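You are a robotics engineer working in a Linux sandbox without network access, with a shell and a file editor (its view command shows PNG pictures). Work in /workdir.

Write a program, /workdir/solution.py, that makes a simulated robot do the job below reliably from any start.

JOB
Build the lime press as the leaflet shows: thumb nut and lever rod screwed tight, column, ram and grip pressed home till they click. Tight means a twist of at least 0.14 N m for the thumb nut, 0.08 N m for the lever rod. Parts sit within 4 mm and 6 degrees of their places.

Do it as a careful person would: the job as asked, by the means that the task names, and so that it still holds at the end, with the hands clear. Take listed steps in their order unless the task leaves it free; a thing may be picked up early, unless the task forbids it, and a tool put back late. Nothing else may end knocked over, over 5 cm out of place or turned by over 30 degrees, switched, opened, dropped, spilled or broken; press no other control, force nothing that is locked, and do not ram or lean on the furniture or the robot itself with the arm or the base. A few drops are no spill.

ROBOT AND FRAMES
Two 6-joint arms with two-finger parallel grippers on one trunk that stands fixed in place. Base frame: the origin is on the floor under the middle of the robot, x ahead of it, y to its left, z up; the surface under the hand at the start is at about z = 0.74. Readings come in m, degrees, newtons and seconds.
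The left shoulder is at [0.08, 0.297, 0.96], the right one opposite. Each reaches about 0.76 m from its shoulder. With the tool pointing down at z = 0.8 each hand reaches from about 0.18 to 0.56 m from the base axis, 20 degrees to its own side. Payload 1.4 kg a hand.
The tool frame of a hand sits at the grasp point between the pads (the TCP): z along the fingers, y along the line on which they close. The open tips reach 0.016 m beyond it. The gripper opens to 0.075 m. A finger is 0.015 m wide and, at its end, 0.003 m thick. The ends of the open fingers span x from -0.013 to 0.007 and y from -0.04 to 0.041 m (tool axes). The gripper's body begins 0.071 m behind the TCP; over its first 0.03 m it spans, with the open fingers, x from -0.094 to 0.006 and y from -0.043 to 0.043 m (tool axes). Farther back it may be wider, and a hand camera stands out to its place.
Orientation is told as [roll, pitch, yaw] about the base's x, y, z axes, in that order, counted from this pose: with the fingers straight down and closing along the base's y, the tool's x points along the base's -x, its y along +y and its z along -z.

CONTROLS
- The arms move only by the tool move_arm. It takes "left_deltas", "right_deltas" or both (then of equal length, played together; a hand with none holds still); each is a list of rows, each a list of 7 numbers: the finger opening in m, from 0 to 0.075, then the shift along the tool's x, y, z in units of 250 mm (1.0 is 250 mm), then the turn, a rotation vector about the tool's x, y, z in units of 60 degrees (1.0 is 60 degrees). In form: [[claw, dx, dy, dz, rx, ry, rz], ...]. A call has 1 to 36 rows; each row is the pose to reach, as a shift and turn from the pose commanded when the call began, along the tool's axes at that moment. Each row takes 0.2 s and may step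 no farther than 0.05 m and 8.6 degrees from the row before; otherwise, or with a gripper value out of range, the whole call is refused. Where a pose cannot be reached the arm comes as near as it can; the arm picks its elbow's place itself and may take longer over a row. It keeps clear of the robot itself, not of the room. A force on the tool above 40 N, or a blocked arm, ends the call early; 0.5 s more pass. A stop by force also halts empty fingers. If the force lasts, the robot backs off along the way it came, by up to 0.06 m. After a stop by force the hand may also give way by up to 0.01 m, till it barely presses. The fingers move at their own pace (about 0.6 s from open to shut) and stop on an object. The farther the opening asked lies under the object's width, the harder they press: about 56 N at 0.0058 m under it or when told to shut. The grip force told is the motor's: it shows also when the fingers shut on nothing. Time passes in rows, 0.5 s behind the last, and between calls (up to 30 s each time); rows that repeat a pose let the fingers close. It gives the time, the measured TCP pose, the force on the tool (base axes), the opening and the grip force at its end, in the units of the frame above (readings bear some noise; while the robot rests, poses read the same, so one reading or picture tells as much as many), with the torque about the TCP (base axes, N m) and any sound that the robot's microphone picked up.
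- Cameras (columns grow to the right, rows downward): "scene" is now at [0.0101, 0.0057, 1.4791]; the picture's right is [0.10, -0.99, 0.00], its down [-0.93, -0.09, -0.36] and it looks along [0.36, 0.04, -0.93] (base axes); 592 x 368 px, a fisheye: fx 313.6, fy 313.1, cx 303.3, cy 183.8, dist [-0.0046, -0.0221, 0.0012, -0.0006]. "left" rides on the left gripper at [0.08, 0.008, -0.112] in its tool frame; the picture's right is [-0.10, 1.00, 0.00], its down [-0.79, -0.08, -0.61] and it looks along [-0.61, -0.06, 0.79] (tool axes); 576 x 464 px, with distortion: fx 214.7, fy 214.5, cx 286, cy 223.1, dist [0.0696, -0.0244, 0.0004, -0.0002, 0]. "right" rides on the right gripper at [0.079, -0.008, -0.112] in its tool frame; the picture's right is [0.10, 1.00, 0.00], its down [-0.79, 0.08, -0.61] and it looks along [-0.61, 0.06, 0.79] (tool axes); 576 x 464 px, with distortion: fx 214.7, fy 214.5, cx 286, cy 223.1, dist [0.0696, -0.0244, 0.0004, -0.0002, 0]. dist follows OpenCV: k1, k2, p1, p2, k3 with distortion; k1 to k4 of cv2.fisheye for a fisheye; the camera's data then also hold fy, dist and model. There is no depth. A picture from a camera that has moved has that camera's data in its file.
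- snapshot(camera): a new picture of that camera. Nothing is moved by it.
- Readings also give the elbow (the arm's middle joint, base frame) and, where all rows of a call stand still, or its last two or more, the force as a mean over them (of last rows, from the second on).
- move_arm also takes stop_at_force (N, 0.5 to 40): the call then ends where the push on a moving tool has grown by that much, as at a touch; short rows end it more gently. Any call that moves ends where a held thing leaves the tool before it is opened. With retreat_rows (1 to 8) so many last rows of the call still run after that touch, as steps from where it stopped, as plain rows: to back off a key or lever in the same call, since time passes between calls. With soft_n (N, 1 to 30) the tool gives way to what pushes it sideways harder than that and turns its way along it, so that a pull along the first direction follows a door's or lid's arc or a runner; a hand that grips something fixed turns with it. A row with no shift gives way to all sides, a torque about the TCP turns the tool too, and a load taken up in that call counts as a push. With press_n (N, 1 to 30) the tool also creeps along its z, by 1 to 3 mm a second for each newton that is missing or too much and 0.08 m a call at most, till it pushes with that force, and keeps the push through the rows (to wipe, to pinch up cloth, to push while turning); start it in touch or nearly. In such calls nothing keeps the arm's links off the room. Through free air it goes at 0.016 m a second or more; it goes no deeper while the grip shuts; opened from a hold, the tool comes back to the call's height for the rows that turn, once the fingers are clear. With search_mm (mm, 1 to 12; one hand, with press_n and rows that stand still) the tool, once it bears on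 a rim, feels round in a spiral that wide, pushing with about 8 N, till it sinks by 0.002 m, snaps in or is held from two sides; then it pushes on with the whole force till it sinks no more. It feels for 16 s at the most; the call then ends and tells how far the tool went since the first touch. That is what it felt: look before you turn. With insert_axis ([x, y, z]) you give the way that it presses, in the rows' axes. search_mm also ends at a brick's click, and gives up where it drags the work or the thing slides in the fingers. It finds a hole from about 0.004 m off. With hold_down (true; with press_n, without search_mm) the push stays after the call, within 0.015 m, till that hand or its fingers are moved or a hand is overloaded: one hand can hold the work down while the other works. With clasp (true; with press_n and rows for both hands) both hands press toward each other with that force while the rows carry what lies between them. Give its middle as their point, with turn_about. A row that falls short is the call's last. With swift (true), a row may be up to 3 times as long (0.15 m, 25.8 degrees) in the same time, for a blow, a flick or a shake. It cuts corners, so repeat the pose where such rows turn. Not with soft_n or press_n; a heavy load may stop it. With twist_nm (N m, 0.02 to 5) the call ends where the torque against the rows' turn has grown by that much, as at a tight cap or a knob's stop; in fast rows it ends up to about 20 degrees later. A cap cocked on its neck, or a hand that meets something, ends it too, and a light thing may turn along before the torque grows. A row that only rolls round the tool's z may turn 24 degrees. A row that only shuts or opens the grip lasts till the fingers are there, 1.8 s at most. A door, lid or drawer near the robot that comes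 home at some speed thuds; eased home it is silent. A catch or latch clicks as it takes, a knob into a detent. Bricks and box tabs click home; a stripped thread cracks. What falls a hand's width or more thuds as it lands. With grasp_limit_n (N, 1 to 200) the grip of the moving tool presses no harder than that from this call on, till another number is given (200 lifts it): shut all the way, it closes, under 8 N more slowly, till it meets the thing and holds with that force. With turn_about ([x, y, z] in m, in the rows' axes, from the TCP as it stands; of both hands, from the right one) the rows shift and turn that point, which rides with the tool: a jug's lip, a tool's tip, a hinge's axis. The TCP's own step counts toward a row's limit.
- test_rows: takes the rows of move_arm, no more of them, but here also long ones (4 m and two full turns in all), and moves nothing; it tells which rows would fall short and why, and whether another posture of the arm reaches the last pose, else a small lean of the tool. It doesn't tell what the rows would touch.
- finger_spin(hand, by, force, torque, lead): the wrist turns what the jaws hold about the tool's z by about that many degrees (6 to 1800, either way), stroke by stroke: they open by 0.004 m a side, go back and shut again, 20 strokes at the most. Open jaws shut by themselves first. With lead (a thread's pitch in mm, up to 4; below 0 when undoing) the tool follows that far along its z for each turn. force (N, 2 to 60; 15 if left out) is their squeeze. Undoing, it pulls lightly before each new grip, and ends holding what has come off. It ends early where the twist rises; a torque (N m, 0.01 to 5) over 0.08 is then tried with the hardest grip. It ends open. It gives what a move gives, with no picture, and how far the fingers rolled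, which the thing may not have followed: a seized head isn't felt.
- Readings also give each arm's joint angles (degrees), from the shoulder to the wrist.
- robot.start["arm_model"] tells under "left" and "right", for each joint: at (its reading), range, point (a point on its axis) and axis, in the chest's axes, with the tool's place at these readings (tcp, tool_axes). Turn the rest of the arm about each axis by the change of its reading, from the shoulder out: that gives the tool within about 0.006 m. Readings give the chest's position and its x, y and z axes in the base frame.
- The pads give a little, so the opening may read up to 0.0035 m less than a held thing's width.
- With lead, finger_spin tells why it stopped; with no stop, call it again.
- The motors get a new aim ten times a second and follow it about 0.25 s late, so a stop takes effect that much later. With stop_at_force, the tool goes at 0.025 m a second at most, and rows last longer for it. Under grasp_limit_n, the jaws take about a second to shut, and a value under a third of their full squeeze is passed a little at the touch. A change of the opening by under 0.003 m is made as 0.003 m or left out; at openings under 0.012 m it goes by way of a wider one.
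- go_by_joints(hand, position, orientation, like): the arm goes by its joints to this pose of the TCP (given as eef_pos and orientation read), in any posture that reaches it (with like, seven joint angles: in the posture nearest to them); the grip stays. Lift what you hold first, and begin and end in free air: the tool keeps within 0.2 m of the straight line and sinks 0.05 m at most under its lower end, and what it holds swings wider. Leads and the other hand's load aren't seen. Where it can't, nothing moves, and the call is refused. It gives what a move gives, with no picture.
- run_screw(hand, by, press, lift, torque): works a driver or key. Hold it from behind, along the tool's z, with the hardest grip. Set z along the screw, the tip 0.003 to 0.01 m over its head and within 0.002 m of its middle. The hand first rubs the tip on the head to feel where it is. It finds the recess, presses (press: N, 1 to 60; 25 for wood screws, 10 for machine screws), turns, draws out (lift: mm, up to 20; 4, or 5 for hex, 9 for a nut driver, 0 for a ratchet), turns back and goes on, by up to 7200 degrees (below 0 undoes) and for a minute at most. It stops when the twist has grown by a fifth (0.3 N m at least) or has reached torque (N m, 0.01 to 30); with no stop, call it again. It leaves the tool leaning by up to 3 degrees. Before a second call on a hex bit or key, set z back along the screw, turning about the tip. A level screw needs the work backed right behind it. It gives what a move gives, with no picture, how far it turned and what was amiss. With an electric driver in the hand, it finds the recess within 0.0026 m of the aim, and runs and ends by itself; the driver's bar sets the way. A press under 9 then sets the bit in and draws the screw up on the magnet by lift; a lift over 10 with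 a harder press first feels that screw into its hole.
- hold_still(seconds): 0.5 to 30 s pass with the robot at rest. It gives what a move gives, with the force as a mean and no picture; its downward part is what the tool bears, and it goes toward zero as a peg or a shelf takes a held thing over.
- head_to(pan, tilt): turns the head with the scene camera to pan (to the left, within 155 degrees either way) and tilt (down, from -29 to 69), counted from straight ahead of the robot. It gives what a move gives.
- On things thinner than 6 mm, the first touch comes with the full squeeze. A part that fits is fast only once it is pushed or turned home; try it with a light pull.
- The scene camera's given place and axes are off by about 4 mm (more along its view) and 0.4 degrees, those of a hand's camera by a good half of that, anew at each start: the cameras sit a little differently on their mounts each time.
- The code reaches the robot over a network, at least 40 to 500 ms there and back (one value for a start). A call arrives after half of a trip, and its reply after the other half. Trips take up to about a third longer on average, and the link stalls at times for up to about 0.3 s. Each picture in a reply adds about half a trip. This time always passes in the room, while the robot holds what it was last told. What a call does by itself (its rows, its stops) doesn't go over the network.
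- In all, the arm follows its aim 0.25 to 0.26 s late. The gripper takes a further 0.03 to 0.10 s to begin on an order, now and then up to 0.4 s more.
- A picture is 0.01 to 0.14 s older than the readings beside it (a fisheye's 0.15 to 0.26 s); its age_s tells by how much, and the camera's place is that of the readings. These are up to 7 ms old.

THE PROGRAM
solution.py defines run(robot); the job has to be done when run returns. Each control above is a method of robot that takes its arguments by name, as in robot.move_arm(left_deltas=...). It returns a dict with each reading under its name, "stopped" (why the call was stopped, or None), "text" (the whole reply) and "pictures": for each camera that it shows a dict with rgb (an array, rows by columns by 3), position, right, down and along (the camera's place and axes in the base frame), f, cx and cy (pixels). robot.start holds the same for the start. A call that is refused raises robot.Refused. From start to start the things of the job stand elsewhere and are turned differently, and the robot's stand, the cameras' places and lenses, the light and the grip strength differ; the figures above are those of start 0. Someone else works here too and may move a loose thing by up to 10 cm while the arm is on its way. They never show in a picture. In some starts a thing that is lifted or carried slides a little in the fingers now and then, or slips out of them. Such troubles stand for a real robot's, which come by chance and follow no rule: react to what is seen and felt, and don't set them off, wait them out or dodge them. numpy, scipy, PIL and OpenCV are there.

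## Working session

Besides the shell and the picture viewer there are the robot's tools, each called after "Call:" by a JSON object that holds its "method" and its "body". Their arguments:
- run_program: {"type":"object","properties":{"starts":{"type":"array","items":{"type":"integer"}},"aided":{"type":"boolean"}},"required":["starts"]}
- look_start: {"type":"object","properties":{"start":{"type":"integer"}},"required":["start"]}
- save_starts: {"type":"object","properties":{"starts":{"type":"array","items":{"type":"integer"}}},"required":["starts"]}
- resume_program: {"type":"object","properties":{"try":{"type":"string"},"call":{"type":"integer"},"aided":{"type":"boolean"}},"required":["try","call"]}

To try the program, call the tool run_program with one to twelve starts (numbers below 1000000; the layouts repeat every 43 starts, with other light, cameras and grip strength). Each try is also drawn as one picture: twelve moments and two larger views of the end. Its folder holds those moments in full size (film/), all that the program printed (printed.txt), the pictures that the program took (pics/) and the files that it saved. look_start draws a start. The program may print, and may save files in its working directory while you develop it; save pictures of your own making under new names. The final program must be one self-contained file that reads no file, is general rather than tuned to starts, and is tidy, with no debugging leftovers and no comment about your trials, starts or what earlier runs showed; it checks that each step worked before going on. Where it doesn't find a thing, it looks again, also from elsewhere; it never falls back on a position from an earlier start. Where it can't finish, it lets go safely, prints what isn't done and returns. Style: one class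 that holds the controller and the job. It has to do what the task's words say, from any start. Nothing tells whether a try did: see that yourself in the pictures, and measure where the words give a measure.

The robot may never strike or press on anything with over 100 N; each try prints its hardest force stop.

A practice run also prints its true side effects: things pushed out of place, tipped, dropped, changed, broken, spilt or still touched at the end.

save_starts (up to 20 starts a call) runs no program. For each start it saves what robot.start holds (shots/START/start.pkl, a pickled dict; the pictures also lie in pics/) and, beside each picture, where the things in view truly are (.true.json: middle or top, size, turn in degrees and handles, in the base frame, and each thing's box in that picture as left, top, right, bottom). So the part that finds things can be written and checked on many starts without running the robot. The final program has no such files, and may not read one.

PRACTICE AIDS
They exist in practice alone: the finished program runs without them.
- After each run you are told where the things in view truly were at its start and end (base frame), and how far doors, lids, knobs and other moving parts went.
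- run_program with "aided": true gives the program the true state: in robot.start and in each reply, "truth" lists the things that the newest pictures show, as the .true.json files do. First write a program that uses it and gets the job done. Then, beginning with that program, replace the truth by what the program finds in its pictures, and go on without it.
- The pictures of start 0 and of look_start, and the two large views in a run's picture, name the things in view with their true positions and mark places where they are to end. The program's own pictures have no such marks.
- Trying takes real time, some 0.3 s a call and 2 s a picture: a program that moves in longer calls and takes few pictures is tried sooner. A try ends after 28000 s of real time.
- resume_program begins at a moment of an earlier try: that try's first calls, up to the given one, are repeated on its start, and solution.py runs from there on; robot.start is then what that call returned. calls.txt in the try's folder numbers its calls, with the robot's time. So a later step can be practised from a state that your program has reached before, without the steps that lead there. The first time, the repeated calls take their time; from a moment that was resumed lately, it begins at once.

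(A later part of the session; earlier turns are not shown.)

View /workdir/tmp/a.png

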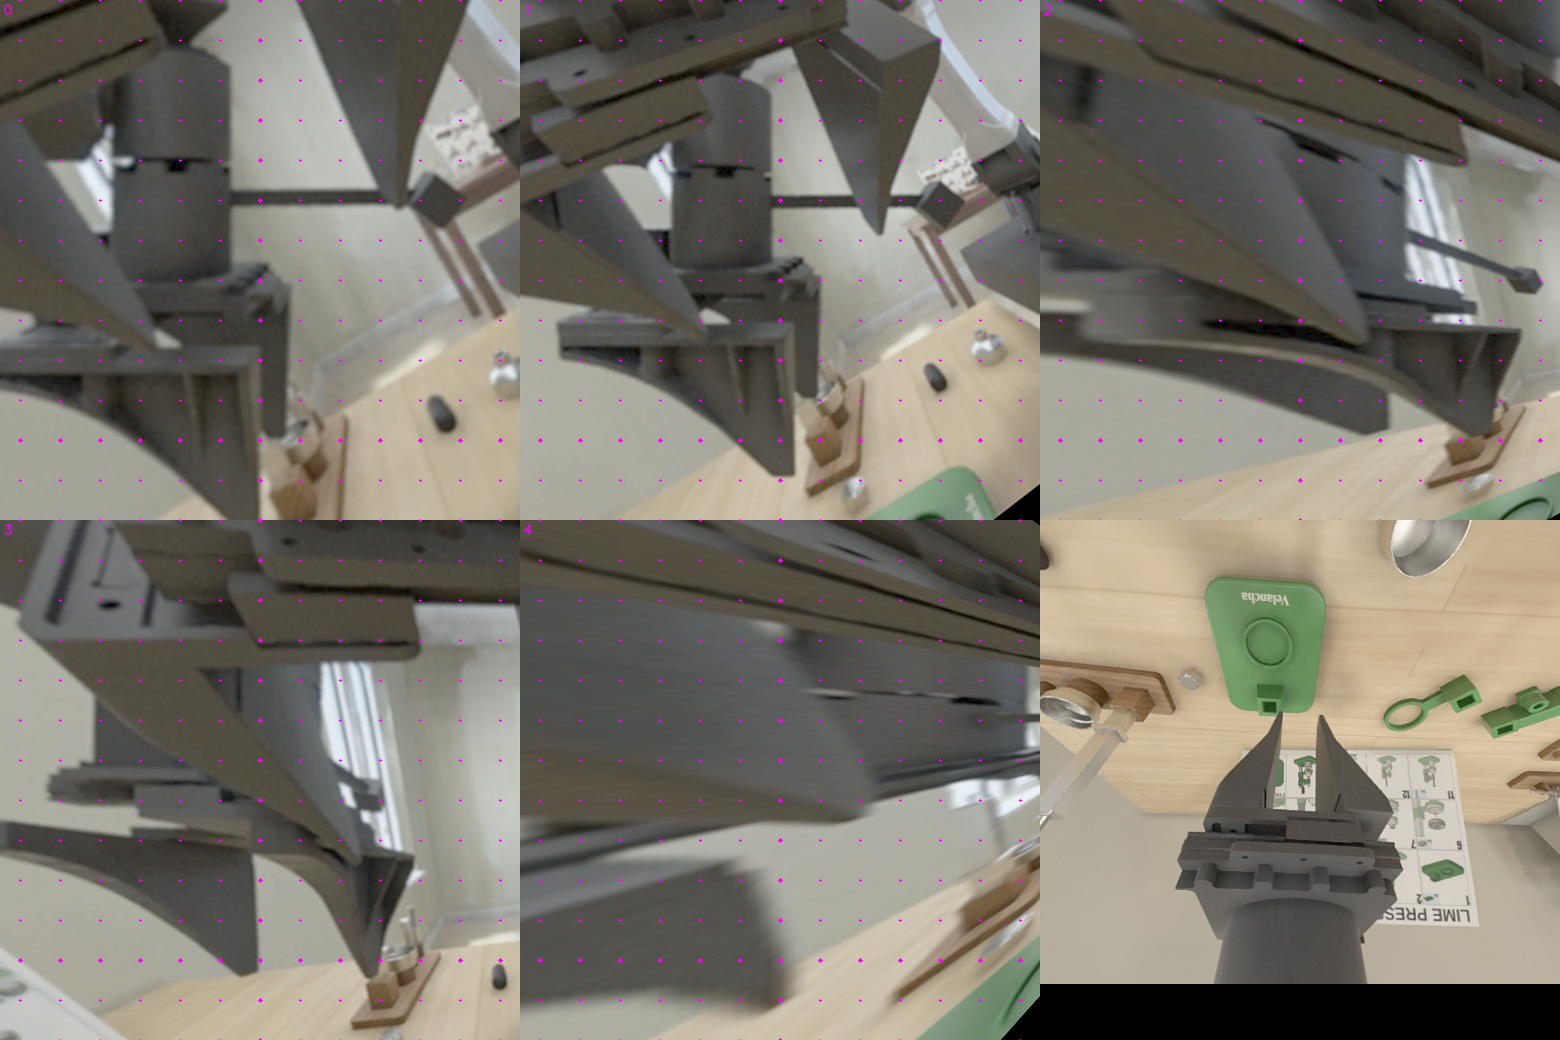

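```bash
cd /workdir; ls; ls dev runs; wc -l dev/*.py
```

```text
dev
pics
runs
shots
solution.py
start0
tmp
dev:
e1.py
e2.py
e3.py
e4.py
e5.py
e6.py
geo.py
k1.py
k2.py
k3.py
kin.py
lib0.py
m_base.py
m_base2.py
m_hold.py
m_parts.py
metro.py
t1.py
t2.py
t3.py
viz.py

runs:
002_start0
003_start0
004_start0
005_start0
005_start1
005_start19
006_start0
007_start0
   15 dev/e1.py
   44 dev/e2.py
   25 dev/e3.py
   30 dev/e4.py
   16 dev/e5.py
   21 dev/e6.py
  110 dev/geo.py
   33 dev/k1.py
   20 dev/k2.py
   12 dev/k3.py
   28 dev/kin.py
   44 dev/lib0.py
   17 dev/m_base.py
    8 dev/m_base2.py
   33 dev/m_hold.py
   28 dev/m_parts.py
   76 dev/metro.py
    9 dev/t1.py
   27 dev/t2.py
   20 dev/t3.py
   38 dev/viz.py
  654 total
```

```bash
cd /workdir; cat dev/lib0.py dev/kin.py
```

```text
import numpy as np, cv2, pickle, json, time
from scipy.spatial.transform import Rotation as Rot
R0=np.diag([-1.,1.,-1.])
def rpy2R(o): return Rot.from_euler('xyz',o,degrees=True).as_matrix()@R0
def R2rpy(R): return Rot.from_matrix(R@R0).as_euler('xyz',degrees=True)
np.set_printoptions(precision=4,suppress=True,linewidth=200)
class Bot:
    def __init__(s,robot):
        s.r=robot; s.last=robot.start
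        s.cmd={h:s.meas(h) for h in('left','right')}
        s.grip={h:0.075 for h in('left','right')}
        s.n=0; s.log=[]
    def meas(s,h): return np.array(s.last[h+'_eef_pos'],float), rpy2R(s.last[h+'_orientation'])
    def rows(s,h,p,R,grip,v=0.04,w=7.5,hold=0):
        p0,Rc=s.cmd[h]
        d=Rc.T@(np.array(p)-p0); rv=Rot.from_matrix(Rc.T@R).as_rotvec(degrees=True)
        n=int(max(1,np.ceil(np.linalg.norm(d)/v),np.ceil(np.linalg.norm(rv)/w)))
        rows=[[grip,*(d*k/n/0.25),*(rv*k/n/60)] for k in range(1,n+1)]
        return [[float(x) for x in r] for r in rows+[rows[-1]]*hold]
    def move(s,h,p=None,R=None,grip=None,v=0.04,w=7.5,hold=0,**kw):
        if p is None: p=s.cmd[h][0]
        if R is None: R=s.cmd[h][1]
        if grip is not None: s.grip[h]=grip
        rows=s.rows(h,p,R,s.grip[h],v,w,hold)
        s.last=s.r.move_arm(**{h+'_deltas':rows},**kw)
        s.cmd[h]=(np.array(p,float),R)
        mp,mR=s.meas(h)
        s.log.append(dict(h=h,cmd=s.cmd[h],r={k:v for k,v in s.last.items() if k!='pictures'}))
        extra=[l for l in s.last['text'].split('\n') if not l.startswith(('left_','right_','chest','head','time','left joints','right joints'))]
        if extra: print('   >>',extra)
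        print('move',h,np.array(p),R2rpy(R).round(1),'err',((mp-p)*1000).round(1),Rot.from_matrix(mR@R.T).as_rotvec(degrees=True).round(1),'F',s.last[h+'_contact_force'],s.last['stopped'])
        return s.last
    def snap(s,cam,name):
        r=s.r.snapshot(camera=cam)
        r['read']={k:v for k,v in s.last.items() if k!='pictures'}
        pickle.dump(r,open(f'{name}.pkl','wb'))
        return r
    def save(s): pickle.dump(s.log,open('log.pkl','wb'))
CAM={'left':np.array([0.08,0.008,-0.112]),'right':np.array([0.079,-0.008,-0.112])}
def view(b,h,P,az,pit,D,name,ang=15,spin=0,**kw):
    R=rpy2R([0,pit,az])@Rot.from_euler('z',spin,degrees=True).as_matrix(); a=np.radians(ang)
    d=np.array([-np.sin(a),0,np.cos(a)])
    p=np.array(P)-R@(CAM[h]+D*d)
    b.move(h,p,R,hold=1,**kw); b.snap(h,name)
import numpy as np
from scipy.spatial.transform import Rotation as Rot
IDX=[0,1,3,4,5,6]
def rodr(a,t):
    Kx=np.array([[0,-a[2],a[1]],[a[2],0,-a[0]],[-a[1],a[0],0]]); return np.eye(3)+np.sin(t)*Kx+(1-np.cos(t))*Kx@Kx
class Kin:
    def __init__(s,m,chest=(0,0,0.9601)):
        s.at=np.radians(np.array(m['at'])[IDX]); s.rng=np.radians(np.array(m['range'])[IDX])
        s.pt=np.array(m['point'])[IDX]+chest; s.ax=np.array(m['axis'])[IDX]; s.ax/=np.linalg.norm(s.ax,axis=1)[:,None]
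        s.p0=np.array(m['tcp'])+chest; s.R0=Rot.from_matrix(np.array(m['tool_axes']).T).as_matrix()
    def fk(s,q,full=False):
        R=np.eye(3); t=np.zeros(3); A=[];P=[]
        for i in range(6):
            A.append(R@s.ax[i]); P.append(R@s.pt[i]+t)
            Ri=rodr(s.ax[i],q[i]-s.at[i]); t=t+R@(s.pt[i]-Ri@s.pt[i]); R=R@Ri
        p=R@s.p0+t; Rt=R@s.R0
        if full:
            A=np.array(A);P=np.array(P); return p,Rt,np.vstack([np.cross(A,p-P).T,A.T]),P
        return p,Rt
    def ik(s,p,R,q=None):
        q=s.at.copy() if q is None else q.copy()
        for it in range(60):
            pc,Rc,J,_=s.fk(q,True)
            e=np.r_[p-pc,0.2*Rot.from_matrix(R@Rc.T).as_rotvec()]; J=J.copy(); J[3:]*=0.2
            if np.linalg.norm(e)<1e-5: break
            dq=np.linalg.solve(J.T@J+1e-4*np.eye(6),J.T@e); dq*=min(1,0.4/np.abs(dq).max())
            q=np.clip(q+dq,s.rng[:,0],s.rng[:,1])
        return q,np.linalg.norm(e)
```

```bash
cd /workdir; cat dev/geo.py dev/viz.py
```

```text
import numpy as np, cv2
from scipy.spatial.transform import Rotation
from scipy.ndimage import gaussian_filter1d, maximum_filter1d
MM=0.001
def pose(xyz=(0,0,0),rot=None):
    T=np.eye(4); T[:3,3]=xyz
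    if rot is not None: T[:3,:3]=rot
    return T
def rotvec(v):
    t=np.sqrt(v[0]**2+v[1]**2+v[2]**2)
    if t<1e-12: return np.eye(3)
    x,y,z=v[0]/t,v[1]/t,v[2]/t
    k=np.array([[0,-z,y],[z,0,-x],[-y,x,0]])
    return np.eye(3)+np.sin(t)*k+(1-np.cos(t))*k@k
def rz(deg): return rotvec((0,0,np.radians(deg)))
def twist(v): return pose(v[:3],rotvec(v[3:]))
def inv(T):
    return pose(-T[:3,:3].T@T[:3,3],T[:3,:3].T)
def apply(T,P): return P@T[:3,:3].T+T[:3,3]
def project(p,c):
    z=np.maximum(c[...,2],1e-3); x,y=c[...,0]/z,c[...,1]/z; r2=x*x+y*y; d=p['dist']
    if p['model']=='fisheye':
        r=np.sqrt(r2)+1e-9; t=np.arctan(r); t2=t*t
        s=t*(1+t2*(d[0]+t2*(d[1]+t2*(d[2]+t2*d[3]))))/r; u,v=x*s,y*s
    else:
        r2=np.minimum(r2,3.2); s=1+r2*(d[0]+r2*(d[1]+r2*d[4]))
        u=x*s+2*d[2]*x*y+d[3]*(r2+2*x*x); v=y*s+d[2]*(r2+2*y*y)+2*d[3]*x*y
    return np.stack([u*p['f']+p['cx'],v*p['fy']+p['cy']],-1)
def cam_pose(p):
    return pose(p['position'],Rotation.from_matrix(np.array([p['right'],p['down'],p['along']]).T).as_matrix())
# ---- shapes (mm)
STEP=2.0
def line(a,b,n=None):
    a,b=np.array(a,float),np.array(b,float); L=np.linalg.norm(b-a); n=n or max(2,int(round(L/STEP))-1)
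    t=(np.arange(n)+1)/(n+1)
    return np.hstack([a+t[:,None]*(b-a),np.tile((b-a)/L,(n,1))])
def circle(x,y,r,z,a0=0,a1=360,n=None):
    n=n or max(4,int(np.radians(a1-a0)*r/STEP)); a=np.radians(a0+(a1-a0)*(np.arange(n)+.5)/n); c,s=np.cos(a),np.sin(a)
    return np.stack([x+r*c,y+r*s,z+0*a,-s,c,0*a],1)
def rect(x,y,hx,hy,z,r=0,n=None):
    out=[]
    for k,(sx,sy) in enumerate(((1,1),(-1,1),(-1,-1),(1,-1))):
        if r: out.append(circle(x+sx*(hx-r),y+sy*(hy-r),r,z,90*k,90*k+90,n=n))
        out.append(line((x-hx+r,y+sy*hy,z),(x+hx-r,y+sy*hy,z),n) if k%2==0 else line((x+sx*hx,y-hy+r,z),(x+sx*hx,y+hy-r,z),n))
    return np.vstack(out)
def corners(x,y,h0,h1,z0,z1,n=None):
    return np.vstack([line((x+a*h0,y+b*h0,z0),(x+a*h1,y+b*h1,z1),n) for a in(-1,1) for b in(-1,1)])
def box(x,y,hx,hy,z0,z1,taper=0): return (0,x,y,hx,hy,z0,z1,taper/(z1-z0))
def cone(x,y,r0,r1,z0,z1): return (1,x,y,r0,r0,z0,z1,(r0-r1)/(z1-z0))
def outline(s,eye,n=None):
    _,x,y,r,_,z0,z1,k=s
    d=eye[:2]-(x,y); rho=np.hypot(*d); c=(r-k*(eye[2]-z0))/max(rho,1e-9)
    if abs(c)>=1: return np.zeros((0,6))
    r1=r-k*(z1-z0); out=[]
    for a in np.arctan2(d[1],d[0])+np.array([-1,1])*np.arccos(c):
        out.append(line((x+r*np.cos(a),y+r*np.sin(a),z0),(x+r1*np.cos(a),y+r1*np.sin(a),z1),n))
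    return np.vstack(out)
def hidden(P,eye,solids,grow=-0.25):
    """which points (mm, part frame) have a solid between them and the eye"""
    D=eye-P; D=np.where(np.abs(D)<1e-9,1e-9,D); out=np.zeros(len(P),bool)
    for kind,x,y,hx,hy,z0,z1,k in solids:
        a,b=(z0-grow-P[:,2])/D[:,2],(z1+grow-P[:,2])/D[:,2]
        lo,hi=np.maximum(np.minimum(a,b),0),np.minimum(np.maximum(a,b),1)
        px,py,sh,dsh=P[:,0]-x,P[:,1]-y,k*(P[:,2]-z0)-grow,k*D[:,2]
        if kind==0:
            for p,d,h in((px,D[:,0],hx),(-px,-D[:,0],hx),(py,D[:,1],hy),(-py,-D[:,1],hy)):
                den=d+dsh; den=np.where(np.abs(den)<1e-9,1e-9,den); t=(h-sh-p)/den
                hi=np.where(den>0,np.minimum(hi,t),hi); lo=np.where(den<0,np.maximum(lo,t),lo)
            out|=lo<hi
        else:
            r=hx-sh; A=D[:,0]**2+D[:,1]**2-dsh**2; B=px*D[:,0]+py*D[:,1]+r*dsh; C=px**2+py**2-r**2
            f=lambda t:(A*t+2*B)*t+C
            t=np.clip(-B/np.where(np.abs(A)<1e-9,1e-9,A),lo,np.maximum(lo,hi))
            out|=(lo<hi)&(np.minimum(np.minimum(f(lo),f(hi)),f(t))<0)
    return out
def features(rgb):
    f=np.log(cv2.GaussianBlur(rgb.astype(np.float32),(0,0),0.5)+20)
    r,g,b=f[...,0],f[...,1],f[...,2]
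    return np.dstack([(r+g+b)/3,1.5*(g-r),1.0*(r-b)])
def profiles(feat,uv,nrm,W,step=0.5):
    s=np.arange(-W-1,W+1+1e-6,step); tan=nrm[:,::-1]*[1,-1]; acc=0
    for o in(-1,0,1):
        m=(uv[:,None]+nrm[:,None]*s[None,:,None]+tan[:,None]*o).astype(np.float32)
        acc=acc+cv2.remap(feat,m[...,0],m[...,1],cv2.INTER_CUBIC,borderMode=cv2.BORDER_REPLICATE)/3
    k=int(round(1/step)); g=(acc[:,k+1:acc.shape[1]-k+1]-acc[:,k-1:-k-1])/(2*step)
    return s[k:-k],g
def rounded(E,rho,up,eye):
    """outline of a rounded edge; E holds the centres of the rounding and tangents that run anticlockwise"""
    n=np.cross(E[:,3:],eye-E[:,:3]); n/=np.linalg.norm(n,axis=1)[:,None]
    out=np.cross(E[:,3:],(0,0,1.)); n*=np.sign((n*(out+(0,0,up))).sum(1))[:,None]
    ok=((n*out).sum(1)>0)&(n[:,2]*up>0); R=E.copy(); R[:,:3]+=rho*n; R[~ok,2]=-1e4
    return R
def rect(x,y,hx,hy,z,r=0,n=None):
    out=[]; c=[(1,1),(-1,1),(-1,-1),(1,-1)]
    for k,(sx,sy) in enumerate(c):
        if r: out.append(circle(x+sx*(hx-r),y+sy*(hy-r),r,z,90*k,90*k+90,n=n))
        ex,ey=c[(k+1)%4]; ix,iy=(r,0) if k%2==0 else (0,r)
        out.append(line((x+sx*(hx-ix),y+sy*(hy-iy),z),(x+ex*(hx-ix),y+ey*(hy-iy),z),n))
    return np.vstack(out)
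def features(rgb):
    f=cv2.GaussianBlur(rgb.astype(np.float32),(0,0),0.5)
    r,g,b=f[...,0],f[...,1],f[...,2]
    return np.dstack([(r+g+b)/3,1.5*(g-r),1.0*(r-b)])
def profiles(feat,uv,nrm,W,step=0.5):
    s=np.arange(-W-1,W+1+1e-6,step); tan=nrm[:,::-1]*[1,-1]; acc=0
    for o in(-1,0,1):
        m=(uv[:,None]+nrm[:,None]*s[None,:,None]+tan[:,None]*o).astype(np.float32)
        acc=acc+cv2.remap(feat,m[...,0],m[...,1],cv2.INTER_CUBIC,borderMode=cv2.BORDER_REPLICATE)/3
    k=int(round(1/step)); g=(acc[:,k+1:acc.shape[1]-k+1]-acc[:,k-1:-k-1])/(2*step)
    return s[k:-k],g/(acc[...,0].mean(1)+20)[:,None,None]
import numpy as np, cv2, pickle
np.set_printoptions(precision=4,suppress=True,linewidth=200)
def K(p): return np.array([[p['f'],0,p['cx']],[0,p['fy'],p['cy']],[0,0,1.]])
def camR(p): return np.array([p['right'],p['down'],p['along']],float).T
def proj(p,X):
    X=np.asarray(X,float); sh=X.shape[:-1]
    c=(X.reshape(-1,3)-np.array(p['position']))@camR(p)
    x,y=c[:,0]/c[:,2],c[:,1]/c[:,2]; r2=x*x+y*y; d=p['dist']
    if p['model']=='fisheye':
        r=np.sqrt(r2)+1e-12; t=np.arctan(r); s=t*(1+d[0]*t**2+d[1]*t**4+d[2]*t**6+d[3]*t**8)/r
        u,v=x*s,y*s
    else:
        r2=np.minimum(r2,3.2)
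        s=1+d[0]*r2+d[1]*r2**2+d[4]*r2**3
        u=x*s+2*d[2]*x*y+d[3]*(r2+2*x*x); v=y*s+d[2]*(r2+2*y*y)+2*d[3]*x*y
    uv=np.stack([u*p['f']+p['cx'],v*p['fy']+p['cy']],-1); uv[c[:,2]<0.005]=-1000
    return uv.reshape(*sh,2)
def plane(p,o,u,v,w,h,res):
    a,b=np.meshgrid((np.arange(int(w/res))+.5)*res-w/2,(np.arange(int(h/res))+.5)*res-h/2)
    X=np.array(o)+a[...,None]*np.array(u)+b[...,None]*np.array(v)
    m=proj(p,X).astype(np.float32)
    return cv2.remap(np.ascontiguousarray(p['rgb'][...,::-1]),m[...,0],m[...,1],cv2.INTER_CUBIC)
def load(f,cam=None):
    r=pickle.load(open(f,'rb')); P=r['pictures']
    return P[cam] if cam else list(P.values())[0]
def tile(ims,n):
    h=max(i.shape[0] for i in ims); w=max(i.shape[1] for i in ims)
    ims=[np.pad(i,((0,h-i.shape[0]),(0,w-i.shape[1]),(0,0))) for i in ims]
    while len(ims)%n: ims.append(ims[0]*0)
    return np.vstack([np.hstack(ims[i:i+n]) for i in range(0,len(ims),n)])
def look(p,P,half,n=400,gain=1.0):
    """virtual pinhole view aimed at P, upright, 'half' metres half-width at P"""
    c=np.array(p['position']); z=np.array(P)-c; D=np.linalg.norm(z); z/=D
    x=-np.array(p['right']) if p['model']!='fisheye' else np.array(p['right']); x=x-z*(x@z); x/=np.linalg.norm(x); y=np.cross(z,x)
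    im=plane(p,P,x,y,2*half,2*half,2*half/n)
    return np.clip(im*gain,0,255).astype(np.uint8)
def label(im,t):
    cv2.putText(im,str(t),(3,14),cv2.FONT_HERSHEY_SIMPLEX,0.45,(255,0,255),1,cv2.LINE_AA); return im
```

```bash
cd /workdir; cat dev/metro.py dev/m_base.py dev/m_parts.py dev/m_hold.py dev/k1.py; ls start0 start0/pics shots/0 shots/0/pics
```

```text
"""offline metrology: fit dimensions and camera poses"""
import sys; sys.path.insert(0,'/workdir/dev')
from geo import *; import viz
from scipy.optimize import least_squares
def pts(model,d,eye):
    m=model(d); E=[m['edges']]+[outline(s,eye,8) if len(outline(s,eye,8)) else np.tile([0,0,-1e4,1,0,0],(16,1)) for s in m.get('round',[])]
    if 'view' in m: E.append(m['view'](eye))
    return np.vstack(E),m['solids']+m.get('round',[])
def run(model,dims,free,pics,T0,sig=(0.006,0.05),Ws=(10,6,4,3,2,2),verbose=True,init=None,sd=3.0):
    names=list(free); nd=len(names); x=np.r_[[dims[n] for n in names],np.zeros(6*len(pics))]
    C0=[inv(T0)@cam_pose(p) for p in pics] if init is None else init
    F=[features(p['rgb']) for p in pics]
    def cams(x): return [C0[i]@twist(x[nd+6*i:nd+6*i+6]) for i in range(len(pics))]
    def dd(x): return {**dims,**dict(zip(names,x[:nd]))}
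    def uv_of(i,C,d):
        E,S=pts(model,d,C[:3,3]/MM); c=apply(inv(C),E[:,:3]*MM); return E,S,c,project(pics[i],c)
    rng=np.random.default_rng(0)
    def measure(i,x,W):
        C=cams(x)[i]; E,S,c,uv=uv_of(i,C,dd(x))
        t=project(pics[i],apply(inv(C),(E[:,:3]+0.5*E[:,3:])*MM))-uv; t/=np.linalg.norm(t,axis=1)[:,None]+1e-12; n=t[:,::-1]*[1,-1]
        ok=~hidden(E[:,:3],C[:3,3]/MM,S)&(c[:,2]>0.02)&(uv>3).all(1)&(uv<np.array(pics[i]['rgb'].shape[1::-1])-4).all(1)
        s,g=profiles(F[i],uv[ok],n[ok],W); return np.flatnonzero(ok),uv[ok],n[ok],s,np.linalg.norm(g,axis=2),c[ok]
    if init is None:
      for i in range(len(pics)):
       for rep,sc in enumerate((1,0.3)):
        idx,uv,n,s,G,c=measure(i,x,24)
        J=np.stack([((project(pics[i],apply(inv(twist(e*1e-4)),c))-uv)*n).sum(1)/1e-4 for e in np.eye(6)],1)
        Rr=G/(G+0.05); mu=np.zeros(6); L=np.diag([sig[0]]*3+[sig[1]]*3)*sc; Lp=np.diag(L).copy()
        for sm in(6,4,3,2,1.5,1,1,0.5):
            Rs=gaussian_filter1d(maximum_filter1d(Rr,int(sm)+1,axis=1),sm,axis=1)
            Z=mu+rng.standard_normal((3000,6))@L.T; k=np.clip(np.round((Z@J.T-s[0])/0.5).astype(int),0,len(s)-1)
            sco=Rs[np.arange(len(uv)),k].mean(1)-0.002*((Z/Lp)**2).sum(1); el=Z[np.argsort(-sco)[:120]]; mu=el.mean(0); L=np.linalg.cholesky(np.cov(el.T)*1.5+1e-14*np.eye(6))
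        C0[i]=C0[i]@twist(mu)
    x0=x.copy()
    for W in Ws:
        obs=[]
        for i in range(len(pics)):
            idx,uv,n,s,G,c=measure(i,x,W)
            sc=G*np.exp(-0.5*(s/W*1.5)**2); pk=np.zeros_like(G,bool); pk[:,1:-1]=(G[:,1:-1]>=G[:,:-2])&(G[:,1:-1]>G[:,2:])
            k=np.argmax(sc*pk,1); r=np.arange(len(k)); good=pk[r,k]&(G[r,k]>0.012); k=np.clip(k,1,len(s)-2)
            a,b,cc=G[r,k-1],G[r,k],G[r,k+1]; off=s[k]+0.5*np.clip(0.5*(a-cc)/(a-2*b+cc-1e-12),-.5,.5)
            w=b/(b+0.04); obs.append((idx[good],(uv+n*off[:,None])[good],n[good],w[good]))
        def res(x):
            out=[]; d=dd(x)
            for i,C in enumerate(cams(x)):
                idx,q,n,w=obs[i]; out.append(((uv_of(i,C,d)[3][idx]-q)*n).sum(1)*w/0.3)
                out.append(x[nd+6*i:nd+6*i+6]/np.array([sig[0]]*3+[sig[1]]*3))
            out.append((x[:nd]-x0[:nd])/sd); return np.concatenate(out)
        sc=np.r_[[1e-2]*nd,([1e-5]*3+[1e-4]*3)*len(pics)]
        rows=np.concatenate([np.full(len(o[0])+6,i) for i,o in enumerate(obs)]+[np.full(nd,-1)])
        isobs=np.concatenate([np.r_[np.ones(len(o[0])),np.zeros(6)] for o in obs]+[np.zeros(nd)])>0
        r0=res(x); J=np.zeros((len(r0),len(x)))
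        for j in range(nd):
            e=np.zeros(len(x)); e[j]=sc[j]; J[:,j]=(res(x+e)-r0)
        for j in range(6):
            e=np.zeros(len(x)); e[nd+j::6]=sc[nd+j]; dr=res(x+e)-r0
            for i in range(len(pics)): J[rows==i,nd+6*i+j]=dr[rows==i]
        J[np.abs(J).max(1)>5]=0
        dx=np.zeros(len(x))
        for it in range(6):
            r=r0+J@dx; w=np.where(isobs,1/(1+(r/max(1,W/3))**2),1)
            dx=-np.linalg.solve((J.T*w)@J+1e-12*np.eye(len(x)),(J.T*w)@r0)
        x=x+dx*sc; fun=r
    if verbose: print({n:round(float(v),2) for n,v in zip(names,x[:nd])},'med res px',np.median(np.abs(fun)).round(2)*0.3)
    return dd(x),cams(x),obs
def draw(model,d,pic,C,P,half,n=500,gain=1.3,obs=None):
    q=dict(pic); q['position']=C[:3,3]; q['right'],q['down'],q['along']=C[:3,:3].T
    P=np.array(P)*MM; im=viz.look(q,P,half*MM,n,gain)
    E,S=pts(model,d,C[:3,3]/MM); E=E[~hidden(E[:,:3],C[:3,3]/MM,S)&(E[:,2]>-1e3)]
    c=C[:3,3]; z=P-c; D=np.linalg.norm(z); z/=D; x=-C[:3,0]; x=x-z*(x@z); x/=np.linalg.norm(x); y=np.cross(z,x)
    v=E[:,:3]*MM-c; u=np.stack([v@x,v@y],1)/(v@z)[:,None]*D/(half*MM)*n/2+n/2-0.5
    for a in u: cv2.circle(im,tuple(np.round(a*8).astype(int)),6,(255,0,255),-1,cv2.LINE_AA,3)
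    return im
def err(pic,C,T0):
    Cr=cam_pose(pic); Ct=T0@C
    return ((Ct[:3,3]-Cr[:3,3])*1000).round(1),Rotation.from_matrix(Ct[:3,:3]@Cr[:3,:3].T).as_rotvec(degrees=True).round(2)
from metro import *
import pickle
def base(d):
    cx=d['cx']; f=d['f']; r=d['r']
    E=[rect(cx,0,d['b0'],d['b0'],d['h'],n=12),rect(cx,0,d['b1'],d['b1'],d['top'],n=10),rect(cx,0,d['hole'],d['hole'],d['hz'],n=8),
       corners(cx,0,d['b0'],d['b1'],d['h'],d['top'],n=8),circle(d['rx'],0,d['ro'],d['rh'],n=60),circle(d['rx'],0,d['ri'],d['rh'],n=60),circle(d['rx'],0,d['ro'],d['h'],n=60)]
    S=[box(0,0,85-r,63,1,d['h']-1),box(0,0,83,65-r,1,d['h']-1),box(cx,0,d['b0'],d['b0'],d['h'],min(d['hz'],d['top']),d['b0']-d['b1']),cone(d['rx'],0,d['ro'],d['ro'],d['h'],d['rh'])]
    return dict(edges=np.vstack(E),solids=S,view=lambda eye:rounded(rect(0,0,d['L']-f,d['W']-f,d['h']-f,r-f,n=20),f,1,eye))
dims=dict(cx=50,h=20,f=3.5,L=84.4,W=64.4,r=26,b0=18.5,b1=15.8,hole=9.6,hz=47.3,top=47.8,rx=-25,ro=28.4,ri=25,rh=26.2)
B={0:(0.395,-0.07,0.74),1:(0.395,0.13,0.74),19:(0.495,-0.07,0.74)}
if __name__=='__main__':
    D=pickle.load(open('tmp/camfits.pkl','rb'))
    for key in ((0,'right'),(19,'right'),(1,'right'),(19,'left')):
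        L=sorted(D[key],key=lambda l:np.linalg.norm(l['C'][:3,3]-B[key[0]]))[:18]
        pics=[viz.load(l['f']) for l in L]; T0=pose(B[key[0]])
        d,C,obs=run(base,dims,['top','f','L','W','r','b0','b1','hole','hz','ro','ri','rh'],pics,T0,init=[inv(T0)@l['C'] for l in L],Ws=(2,2,2,1.5,1.5),sig=(0.05,0.2))
        print(np.mean([(inv(l['C'])@T0@c)[:3,3] for l,c in zip(L,C)],0)*1000)
from metro import *
import pickle
def ring(d):
    b=d['b']; h=d['h']; w=d['w']; ro=d['ro']; t=d['t']; a=np.degrees(np.arcsin(w/ro)); xe=-75+np.sqrt(ro*ro-w*w)
    E=[rect(0,0,b,b,h,n=10),rect(0,0,b,b,0,n=10),rect(0,0,d['hole'],d['hole'],h,n=8),corners(0,0,b,b,0,h,n=10),circle(-75,0,ro,t,a,360-a,n=60),circle(-75,0,ro,0,a,360-a,n=60),circle(-75,0,d['ri'],t,n=60)]
    E+=[line((xe,s*w,z),(-b,s*w,z),8) for s in(-1,1) for z in(0,d['tw'])]
    return dict(edges=np.vstack(E),solids=[box(0,0,b,b,0,h),box(-30,0,16,w,0,t)],round=[cone(-75,0,ro,ro,0,t)])
def head(d):
    b=d['b']; h=d['h']; w=d['w']; r=d['r']; t=d['t']; sx,sy=d['sx'],d['sy']; a=np.degrees(np.arcsin(min(w/r,1))); xe=-75+np.sqrt(max(r*r-w*w,0)); p=d['p']
    E=[rect(0,0,b,b,h,n=10),rect(0,0,b,b,0,n=10),rect(0,0,d['hole'],d['hole'],h,n=8),corners(0,0,b,b,0,h,n=10),circle(-75,0,r,d['tr'],a,360-a,n=30),circle(-75,0,r,0,a,360-a,n=30),circle(-75,0,d['ri'],d['tr']-1,n=24)]
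    E+=[line((xe,s*w,z),(-b,s*w,z),16) for s in(-1,1) for z in(d['z0'],t)]
    E+=[circle(sx,sy,d['sr'],d['sh'],n=30),circle(sx,sy,d['si'],d['sh']-1,n=20),rect(sx,sy,p,p,d['p0'],n=8),rect(sx,sy,p,p,d['p1'],n=8)]
    return dict(edges=np.vstack(E),solids=[box(0,0,b,b,0,h),box(-45,0,30,w,d['z0'],t),box(sx,sy,p,p,d['p0'],d['p1'])],round=[cone(-75,0,r,r,0,d['tr']),cone(sx,sy,d['sr'],d['sr'],d['p1'],d['sh'])])
def place(c,yaw,off): 
    R=rz(yaw+90); return pose(np.array([c[0],c[1],0.74])-R@np.array([*off,0])*MM,R)
if __name__=='__main__':
    ims=[]
    pics=[viz.load(f'runs/003_start0/ring{i}.pkl') for i in range(4)]
    T0=place((0.465,0.171),47,(-46,0)); dims=dict(b=16,h=34,hole=9.8,w=10,ro=33,ri=26,t=10,tw=10)
    d,C,obs=run(ring,dims,['b','hole','w','ro','ri','t','tw','h'],pics,T0)
    ims+=[draw(ring,d,p,c,(-45,0,15),70,400,1.7) for p,c in zip(pics,C)]
    for p,c in zip(pics,C): print(err(p,c,T0))
    pics=[viz.load(f'runs/003_start0/gear{i}.pkl') for i in range(4)]
    T0=place((0.452,0.318),-138,(-36,-11)); dims=dict(b=16,h=32,hole=9.8,w=11,r=13,ri=5,t=32,tr=32,z0=2,sx=-40,sy=-26,sr=10.5,si=4.5,sh=30,p=12,p0=3,p1=11)
    d,C,obs=run(head,dims,[k for k in dims if k!='h'],pics,T0,Ws=(8,6,4,3,2,2,2))
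    ims+=[draw(head,d,p,c,(-36,-10,15),65,400,1.7) for p,c in zip(pics,C)]
    for p,c in zip(pics,C): print(err(p,c,T0))
    cv2.imwrite('tmp/a.png',viz.tile(ims,4))
from metro import *
import pickle
from kin import *
S0=pickle.load(open('shots/0/start.pkl','rb'))
CAL={'left':([0.3,-0.16,0.15,-1.77,1.79,0.86],[0.2,0.9,-5.,-0.25,0,-0.03],[3.7,1,-1.9,0.1,-0.67,-0.11],[0.04,0.03,.23]),'right':([-0.01,-0.77,0.3,-1.57,0.13,2.4],[-2,1.7,-2.4,-0.27,-0.03,0.07],[4.1,-2,0.4,-0.03,-0.42,0.11],[0.07,0.11,0.34])}
def tw(v): return twist(np.r_[np.array(v[:3])*MM,np.radians(v[3:])])
def truecam(p,h):
    from lib0 import rpy2R
    k=Kin(S0['arm_model'][h]); X=inv(pose(S0[h+'_eef_pos'],rpy2R(S0[h+'_orientation'])))@cam_pose(S0['pictures'][h])
    T=cam_pose(p)@inv(X); q,e=k.ik(T[:3,3],T[:3,:3]); p0,R,J,P=k.fk(q,True); A=J[3:].T
    ms=[(0.5*(P[1]+P[2]),1.2,2),(0.5*(P[2]+P[3]),1.0,3),(P[4],0.5,4),(P[5],0.4,5),(P[5]+R[:,2]*0.05,0.6,6)]
    G=np.array([sum(np.cross(c-P[j],[0,0,-9.81*m])@A[j] for c,m,n in ms if n>j) for j in range(6)])
    c=CAL[h]; return tw(c[2])@pose(*k.fk(q+np.radians(np.array(c[0])+np.r_[0,c[3],0,0]*G)))@X@tw(c[1])
def hold(d):
    c,f,r,o=-72,-6,48,88; w=d['w']
    E=[rect(0,0,108,36,d['pl'],d['pr'],n=20),rect(0,0,108,36,0,d['pr'],n=20),rect(c,0,d['sb'],d['sb'],54,n=6),rect(c,0,d['sb'],d['sb'],d['pl'],n=6),corners(c,0,d['sb'],d['sb'],14,54,n=8),
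       corners(c,0,w,w,54,d['c0'],n=6),corners(c,0,w,w,d['c1'],d['ct'],n=30),rect(c,0,13,13,d['c0'],n=6),rect(c,0,13,13,d['c1'],n=6),rect(c,0,w,w,d['ct'],n=8),circle(c,0,d['st']-1,212,n=10),
       circle(f,0,d['f0'],64,n=50),circle(f,0,d['f0'],d['fz0'],n=40),circle(f,0,d['f1'],d['fz1'],n=40),circle(f,0,d['fr'],14,n=20),
       circle(r,0,9,d['rz'],n=20),circle(r,0,d['rt'],100,n=20),circle(r,0,d['tr'],d['th'],n=20),circle(r,0,d['tr'],14,n=20),
       circle(o,0,8,d['o0'],n=20),circle(o,0,8,d['o1'],n=20),circle(o,0,d['ot']-1.5,112,n=12),circle(o,0,d['tr2'],d['th2'],n=20),circle(o,0,d['tr2'],14,n=20)]
    S=[box(0,0,104,34,0,14),box(c,0,d['sb'],d['sb'],14,54),box(c,0,w,w,14,d['ct']),box(c,0,13,13,d['c0'],d['c1'])]
    R=[cone(c,0,d['st'],d['st'],d['ct'],211),cone(f,0,d['f0'],d['f0'],d['fz0'],64),cone(f,0,d['f1'],d['f1'],d['fz1'],d['fz0']),cone(f,0,d['fr'],d['fr'],14,36),
       cone(r,0,9,9,d['rz'],98),cone(r,0,d['rs'],d['rs'],14,d['rz']),cone(r,0,d['tr'],d['tr'],14,d['th']),cone(o,0,8,8,d['o0'],d['o1']),cone(o,0,d['ot'],d['ot'],d['o1'],110),cone(o,0,d['tr2'],d['tr2'],14,d['th2'])]
    return dict(edges=np.vstack(E),solids=S,round=R)
dims=dict(pl=14,pr=8,sb=14,w=9,c0=78,c1=84,ct=196,st=4,f0=29,fz0=53,f1=26,fz1=42,fr=20,rz=86,rt=7.5,rs=4.6,tr=8.5,th=38,o0=37,o1=67,ot=4.8,tr2=8,th2=33)
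if __name__=='__main__':
    names=['hold1','hold1b','hold2','hold3','hold4','hold5']
    pics=[viz.load(f'runs/004_start0/{n}.pkl') for n in names]; T0=pose((0.459,-0.336,0.74),rz(-94))
    init=[inv(T0)@truecam(p,'right') for p in pics]
    d,C,obs=run(hold,dims,list(dims),pics,T0,init=init,Ws=(5,4,3,2,2,2),sig=(0.0015,0.005))
    V=[((68,0,65),60),((68,0,75),45),((-20,0,50),95),((-72,0,110),115),((-72,0,195),30),((34,0,65),75)]
    cv2.imwrite('tmp/a.png',viz.tile([draw(hold,d,p,c,*v,500,1.2) for p,c,v in zip(pics,C,V)],3))
    for a,b in zip(init,C): print((b[:3,3]-a[:3,3])*1000)
import sys; sys.path.insert(0,'dev')
from geo import *; from kin import *; from lib0 import rpy2R
import pickle
from scipy.optimize import least_squares
D=pickle.load(open('tmp/camfits.pkl','rb'))
def lg(T): return np.r_[T[:3,3],Rotation.from_matrix(T[:3,:3]).as_rotvec()]
for (st,h),L in D.items():
    s=pickle.load(open(f'shots/{st}/start.pkl','rb')); k=Kin(s['arm_model'][h],np.array(s['chest position']))
    Tt=[pose(l['read'][h+'_eef_pos'],rpy2R(l['read'][h+'_orientation'])) for l in L]
    X=[inv(T)@l['Cr'] for T,l in zip(Tt,L)]; Xm=X[0]
    Q=np.radians([np.array(l['read'][h+'_joint angles'])[IDX] for l in L])
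    e=np.array([lg(inv(T)@l['C']@inv(x)) for T,l,x in zip(Tt,L,X)])
    ew=np.array([(l['C']@inv(x))[:3,3]-T[:3,3] for T,l,x in zip(Tt,L,X)])
    print(st,h,'TCP err tool frame mean',(e.mean(0)*[1e3,1e3,1e3,57.3,57.3,57.3]).round(1),'sd',(e.std(0)*[1e3,1e3,1e3,57.3,57.3,57.3]).round(1),'world',(ew.mean(0)*1e3).round(1),(ew.std(0)*1e3).round(1))
    FK=[k.fk(q,True) for q in Q]
    def grav(i):
        p,R,J,P=FK[i]; A=J[3:].T
        ms=[(0.5*(P[1]+P[2]),1.2,2),(0.5*(P[2]+P[3]),1.0,3),(P[4],0.5,4),(P[5],0.4,5),(P[5]+R[:,2]*0.05,0.6,6)]
        return np.array([sum(np.cross(c-P[j],[0,0,-9.81*m])@A[j] for c,m,n in ms if n>j) for j in range(6)])
    G=np.array([grav(i) for i in range(len(L))])
    for mode in (0,1,2):
        def res(x):
            out=[]
            for i,l in enumerate(L):
                dq=x[:6]+(x[12:18]*G[i] if mode>=1 else 0)
                p,R=k.fk(Q[i]+dq); p0,R0_=FK[i][:2]
                T=pose(p,R)@inv(pose(p0,R0_))@l['Cr']@twist(x[6:12])
                if mode==2: T=twist(x[18:24])@T
                Pc=apply(inv(l['C']),np.array([0.42,l['C'][1,3]*0+{0:-.07,1:.13,19:-.07}[st],0.77]))
                out.append(np.r_[(apply(T,Pc)-apply(l['C'],Pc))*1e3/0.7,lg(inv(l['C'])@T)[3:]*57.3/0.3])
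            return np.r_[np.concatenate(out),x[:6]/0.05,x[6:9]/0.002,x[9:12]/0.005,x[12:18]/0.01,x[18:21]/0.003,x[21:24]/0.005]
        o=least_squares(res,np.zeros(24),loss='soft_l1',x_scale=0.01); x=o.x; r=o.fun[:6*len(L)].reshape(-1,6)*[.7,.7,.7,.3,.3,.3]
        print('  mode',mode,'mad',(1.48*np.median(np.abs(r),0)).round(2),'dq',np.degrees(x[:6]).round(2),'he',(x[6:9]*1e3).round(1),np.degrees(x[9:12]).round(2),'c',np.degrees(x[12:18]).round(2) if mode else '', ((x[18:21]*1e3).round(1),np.degrees(x[21:]).round(2)) if mode==2 else '')
shots/0:
pics
start.pkl

shots/0/pics:
000_left.json
000_left.png
000_left.true.json
000_right.json
000_right.png
000_right.true.json
000_scene.json
000_scene.png
000_scene.true.json

start0:
pics

start0/pics:
000_left.json
000_left.png
000_right.json
000_right.png
000_scene.json
000_scene.png
```

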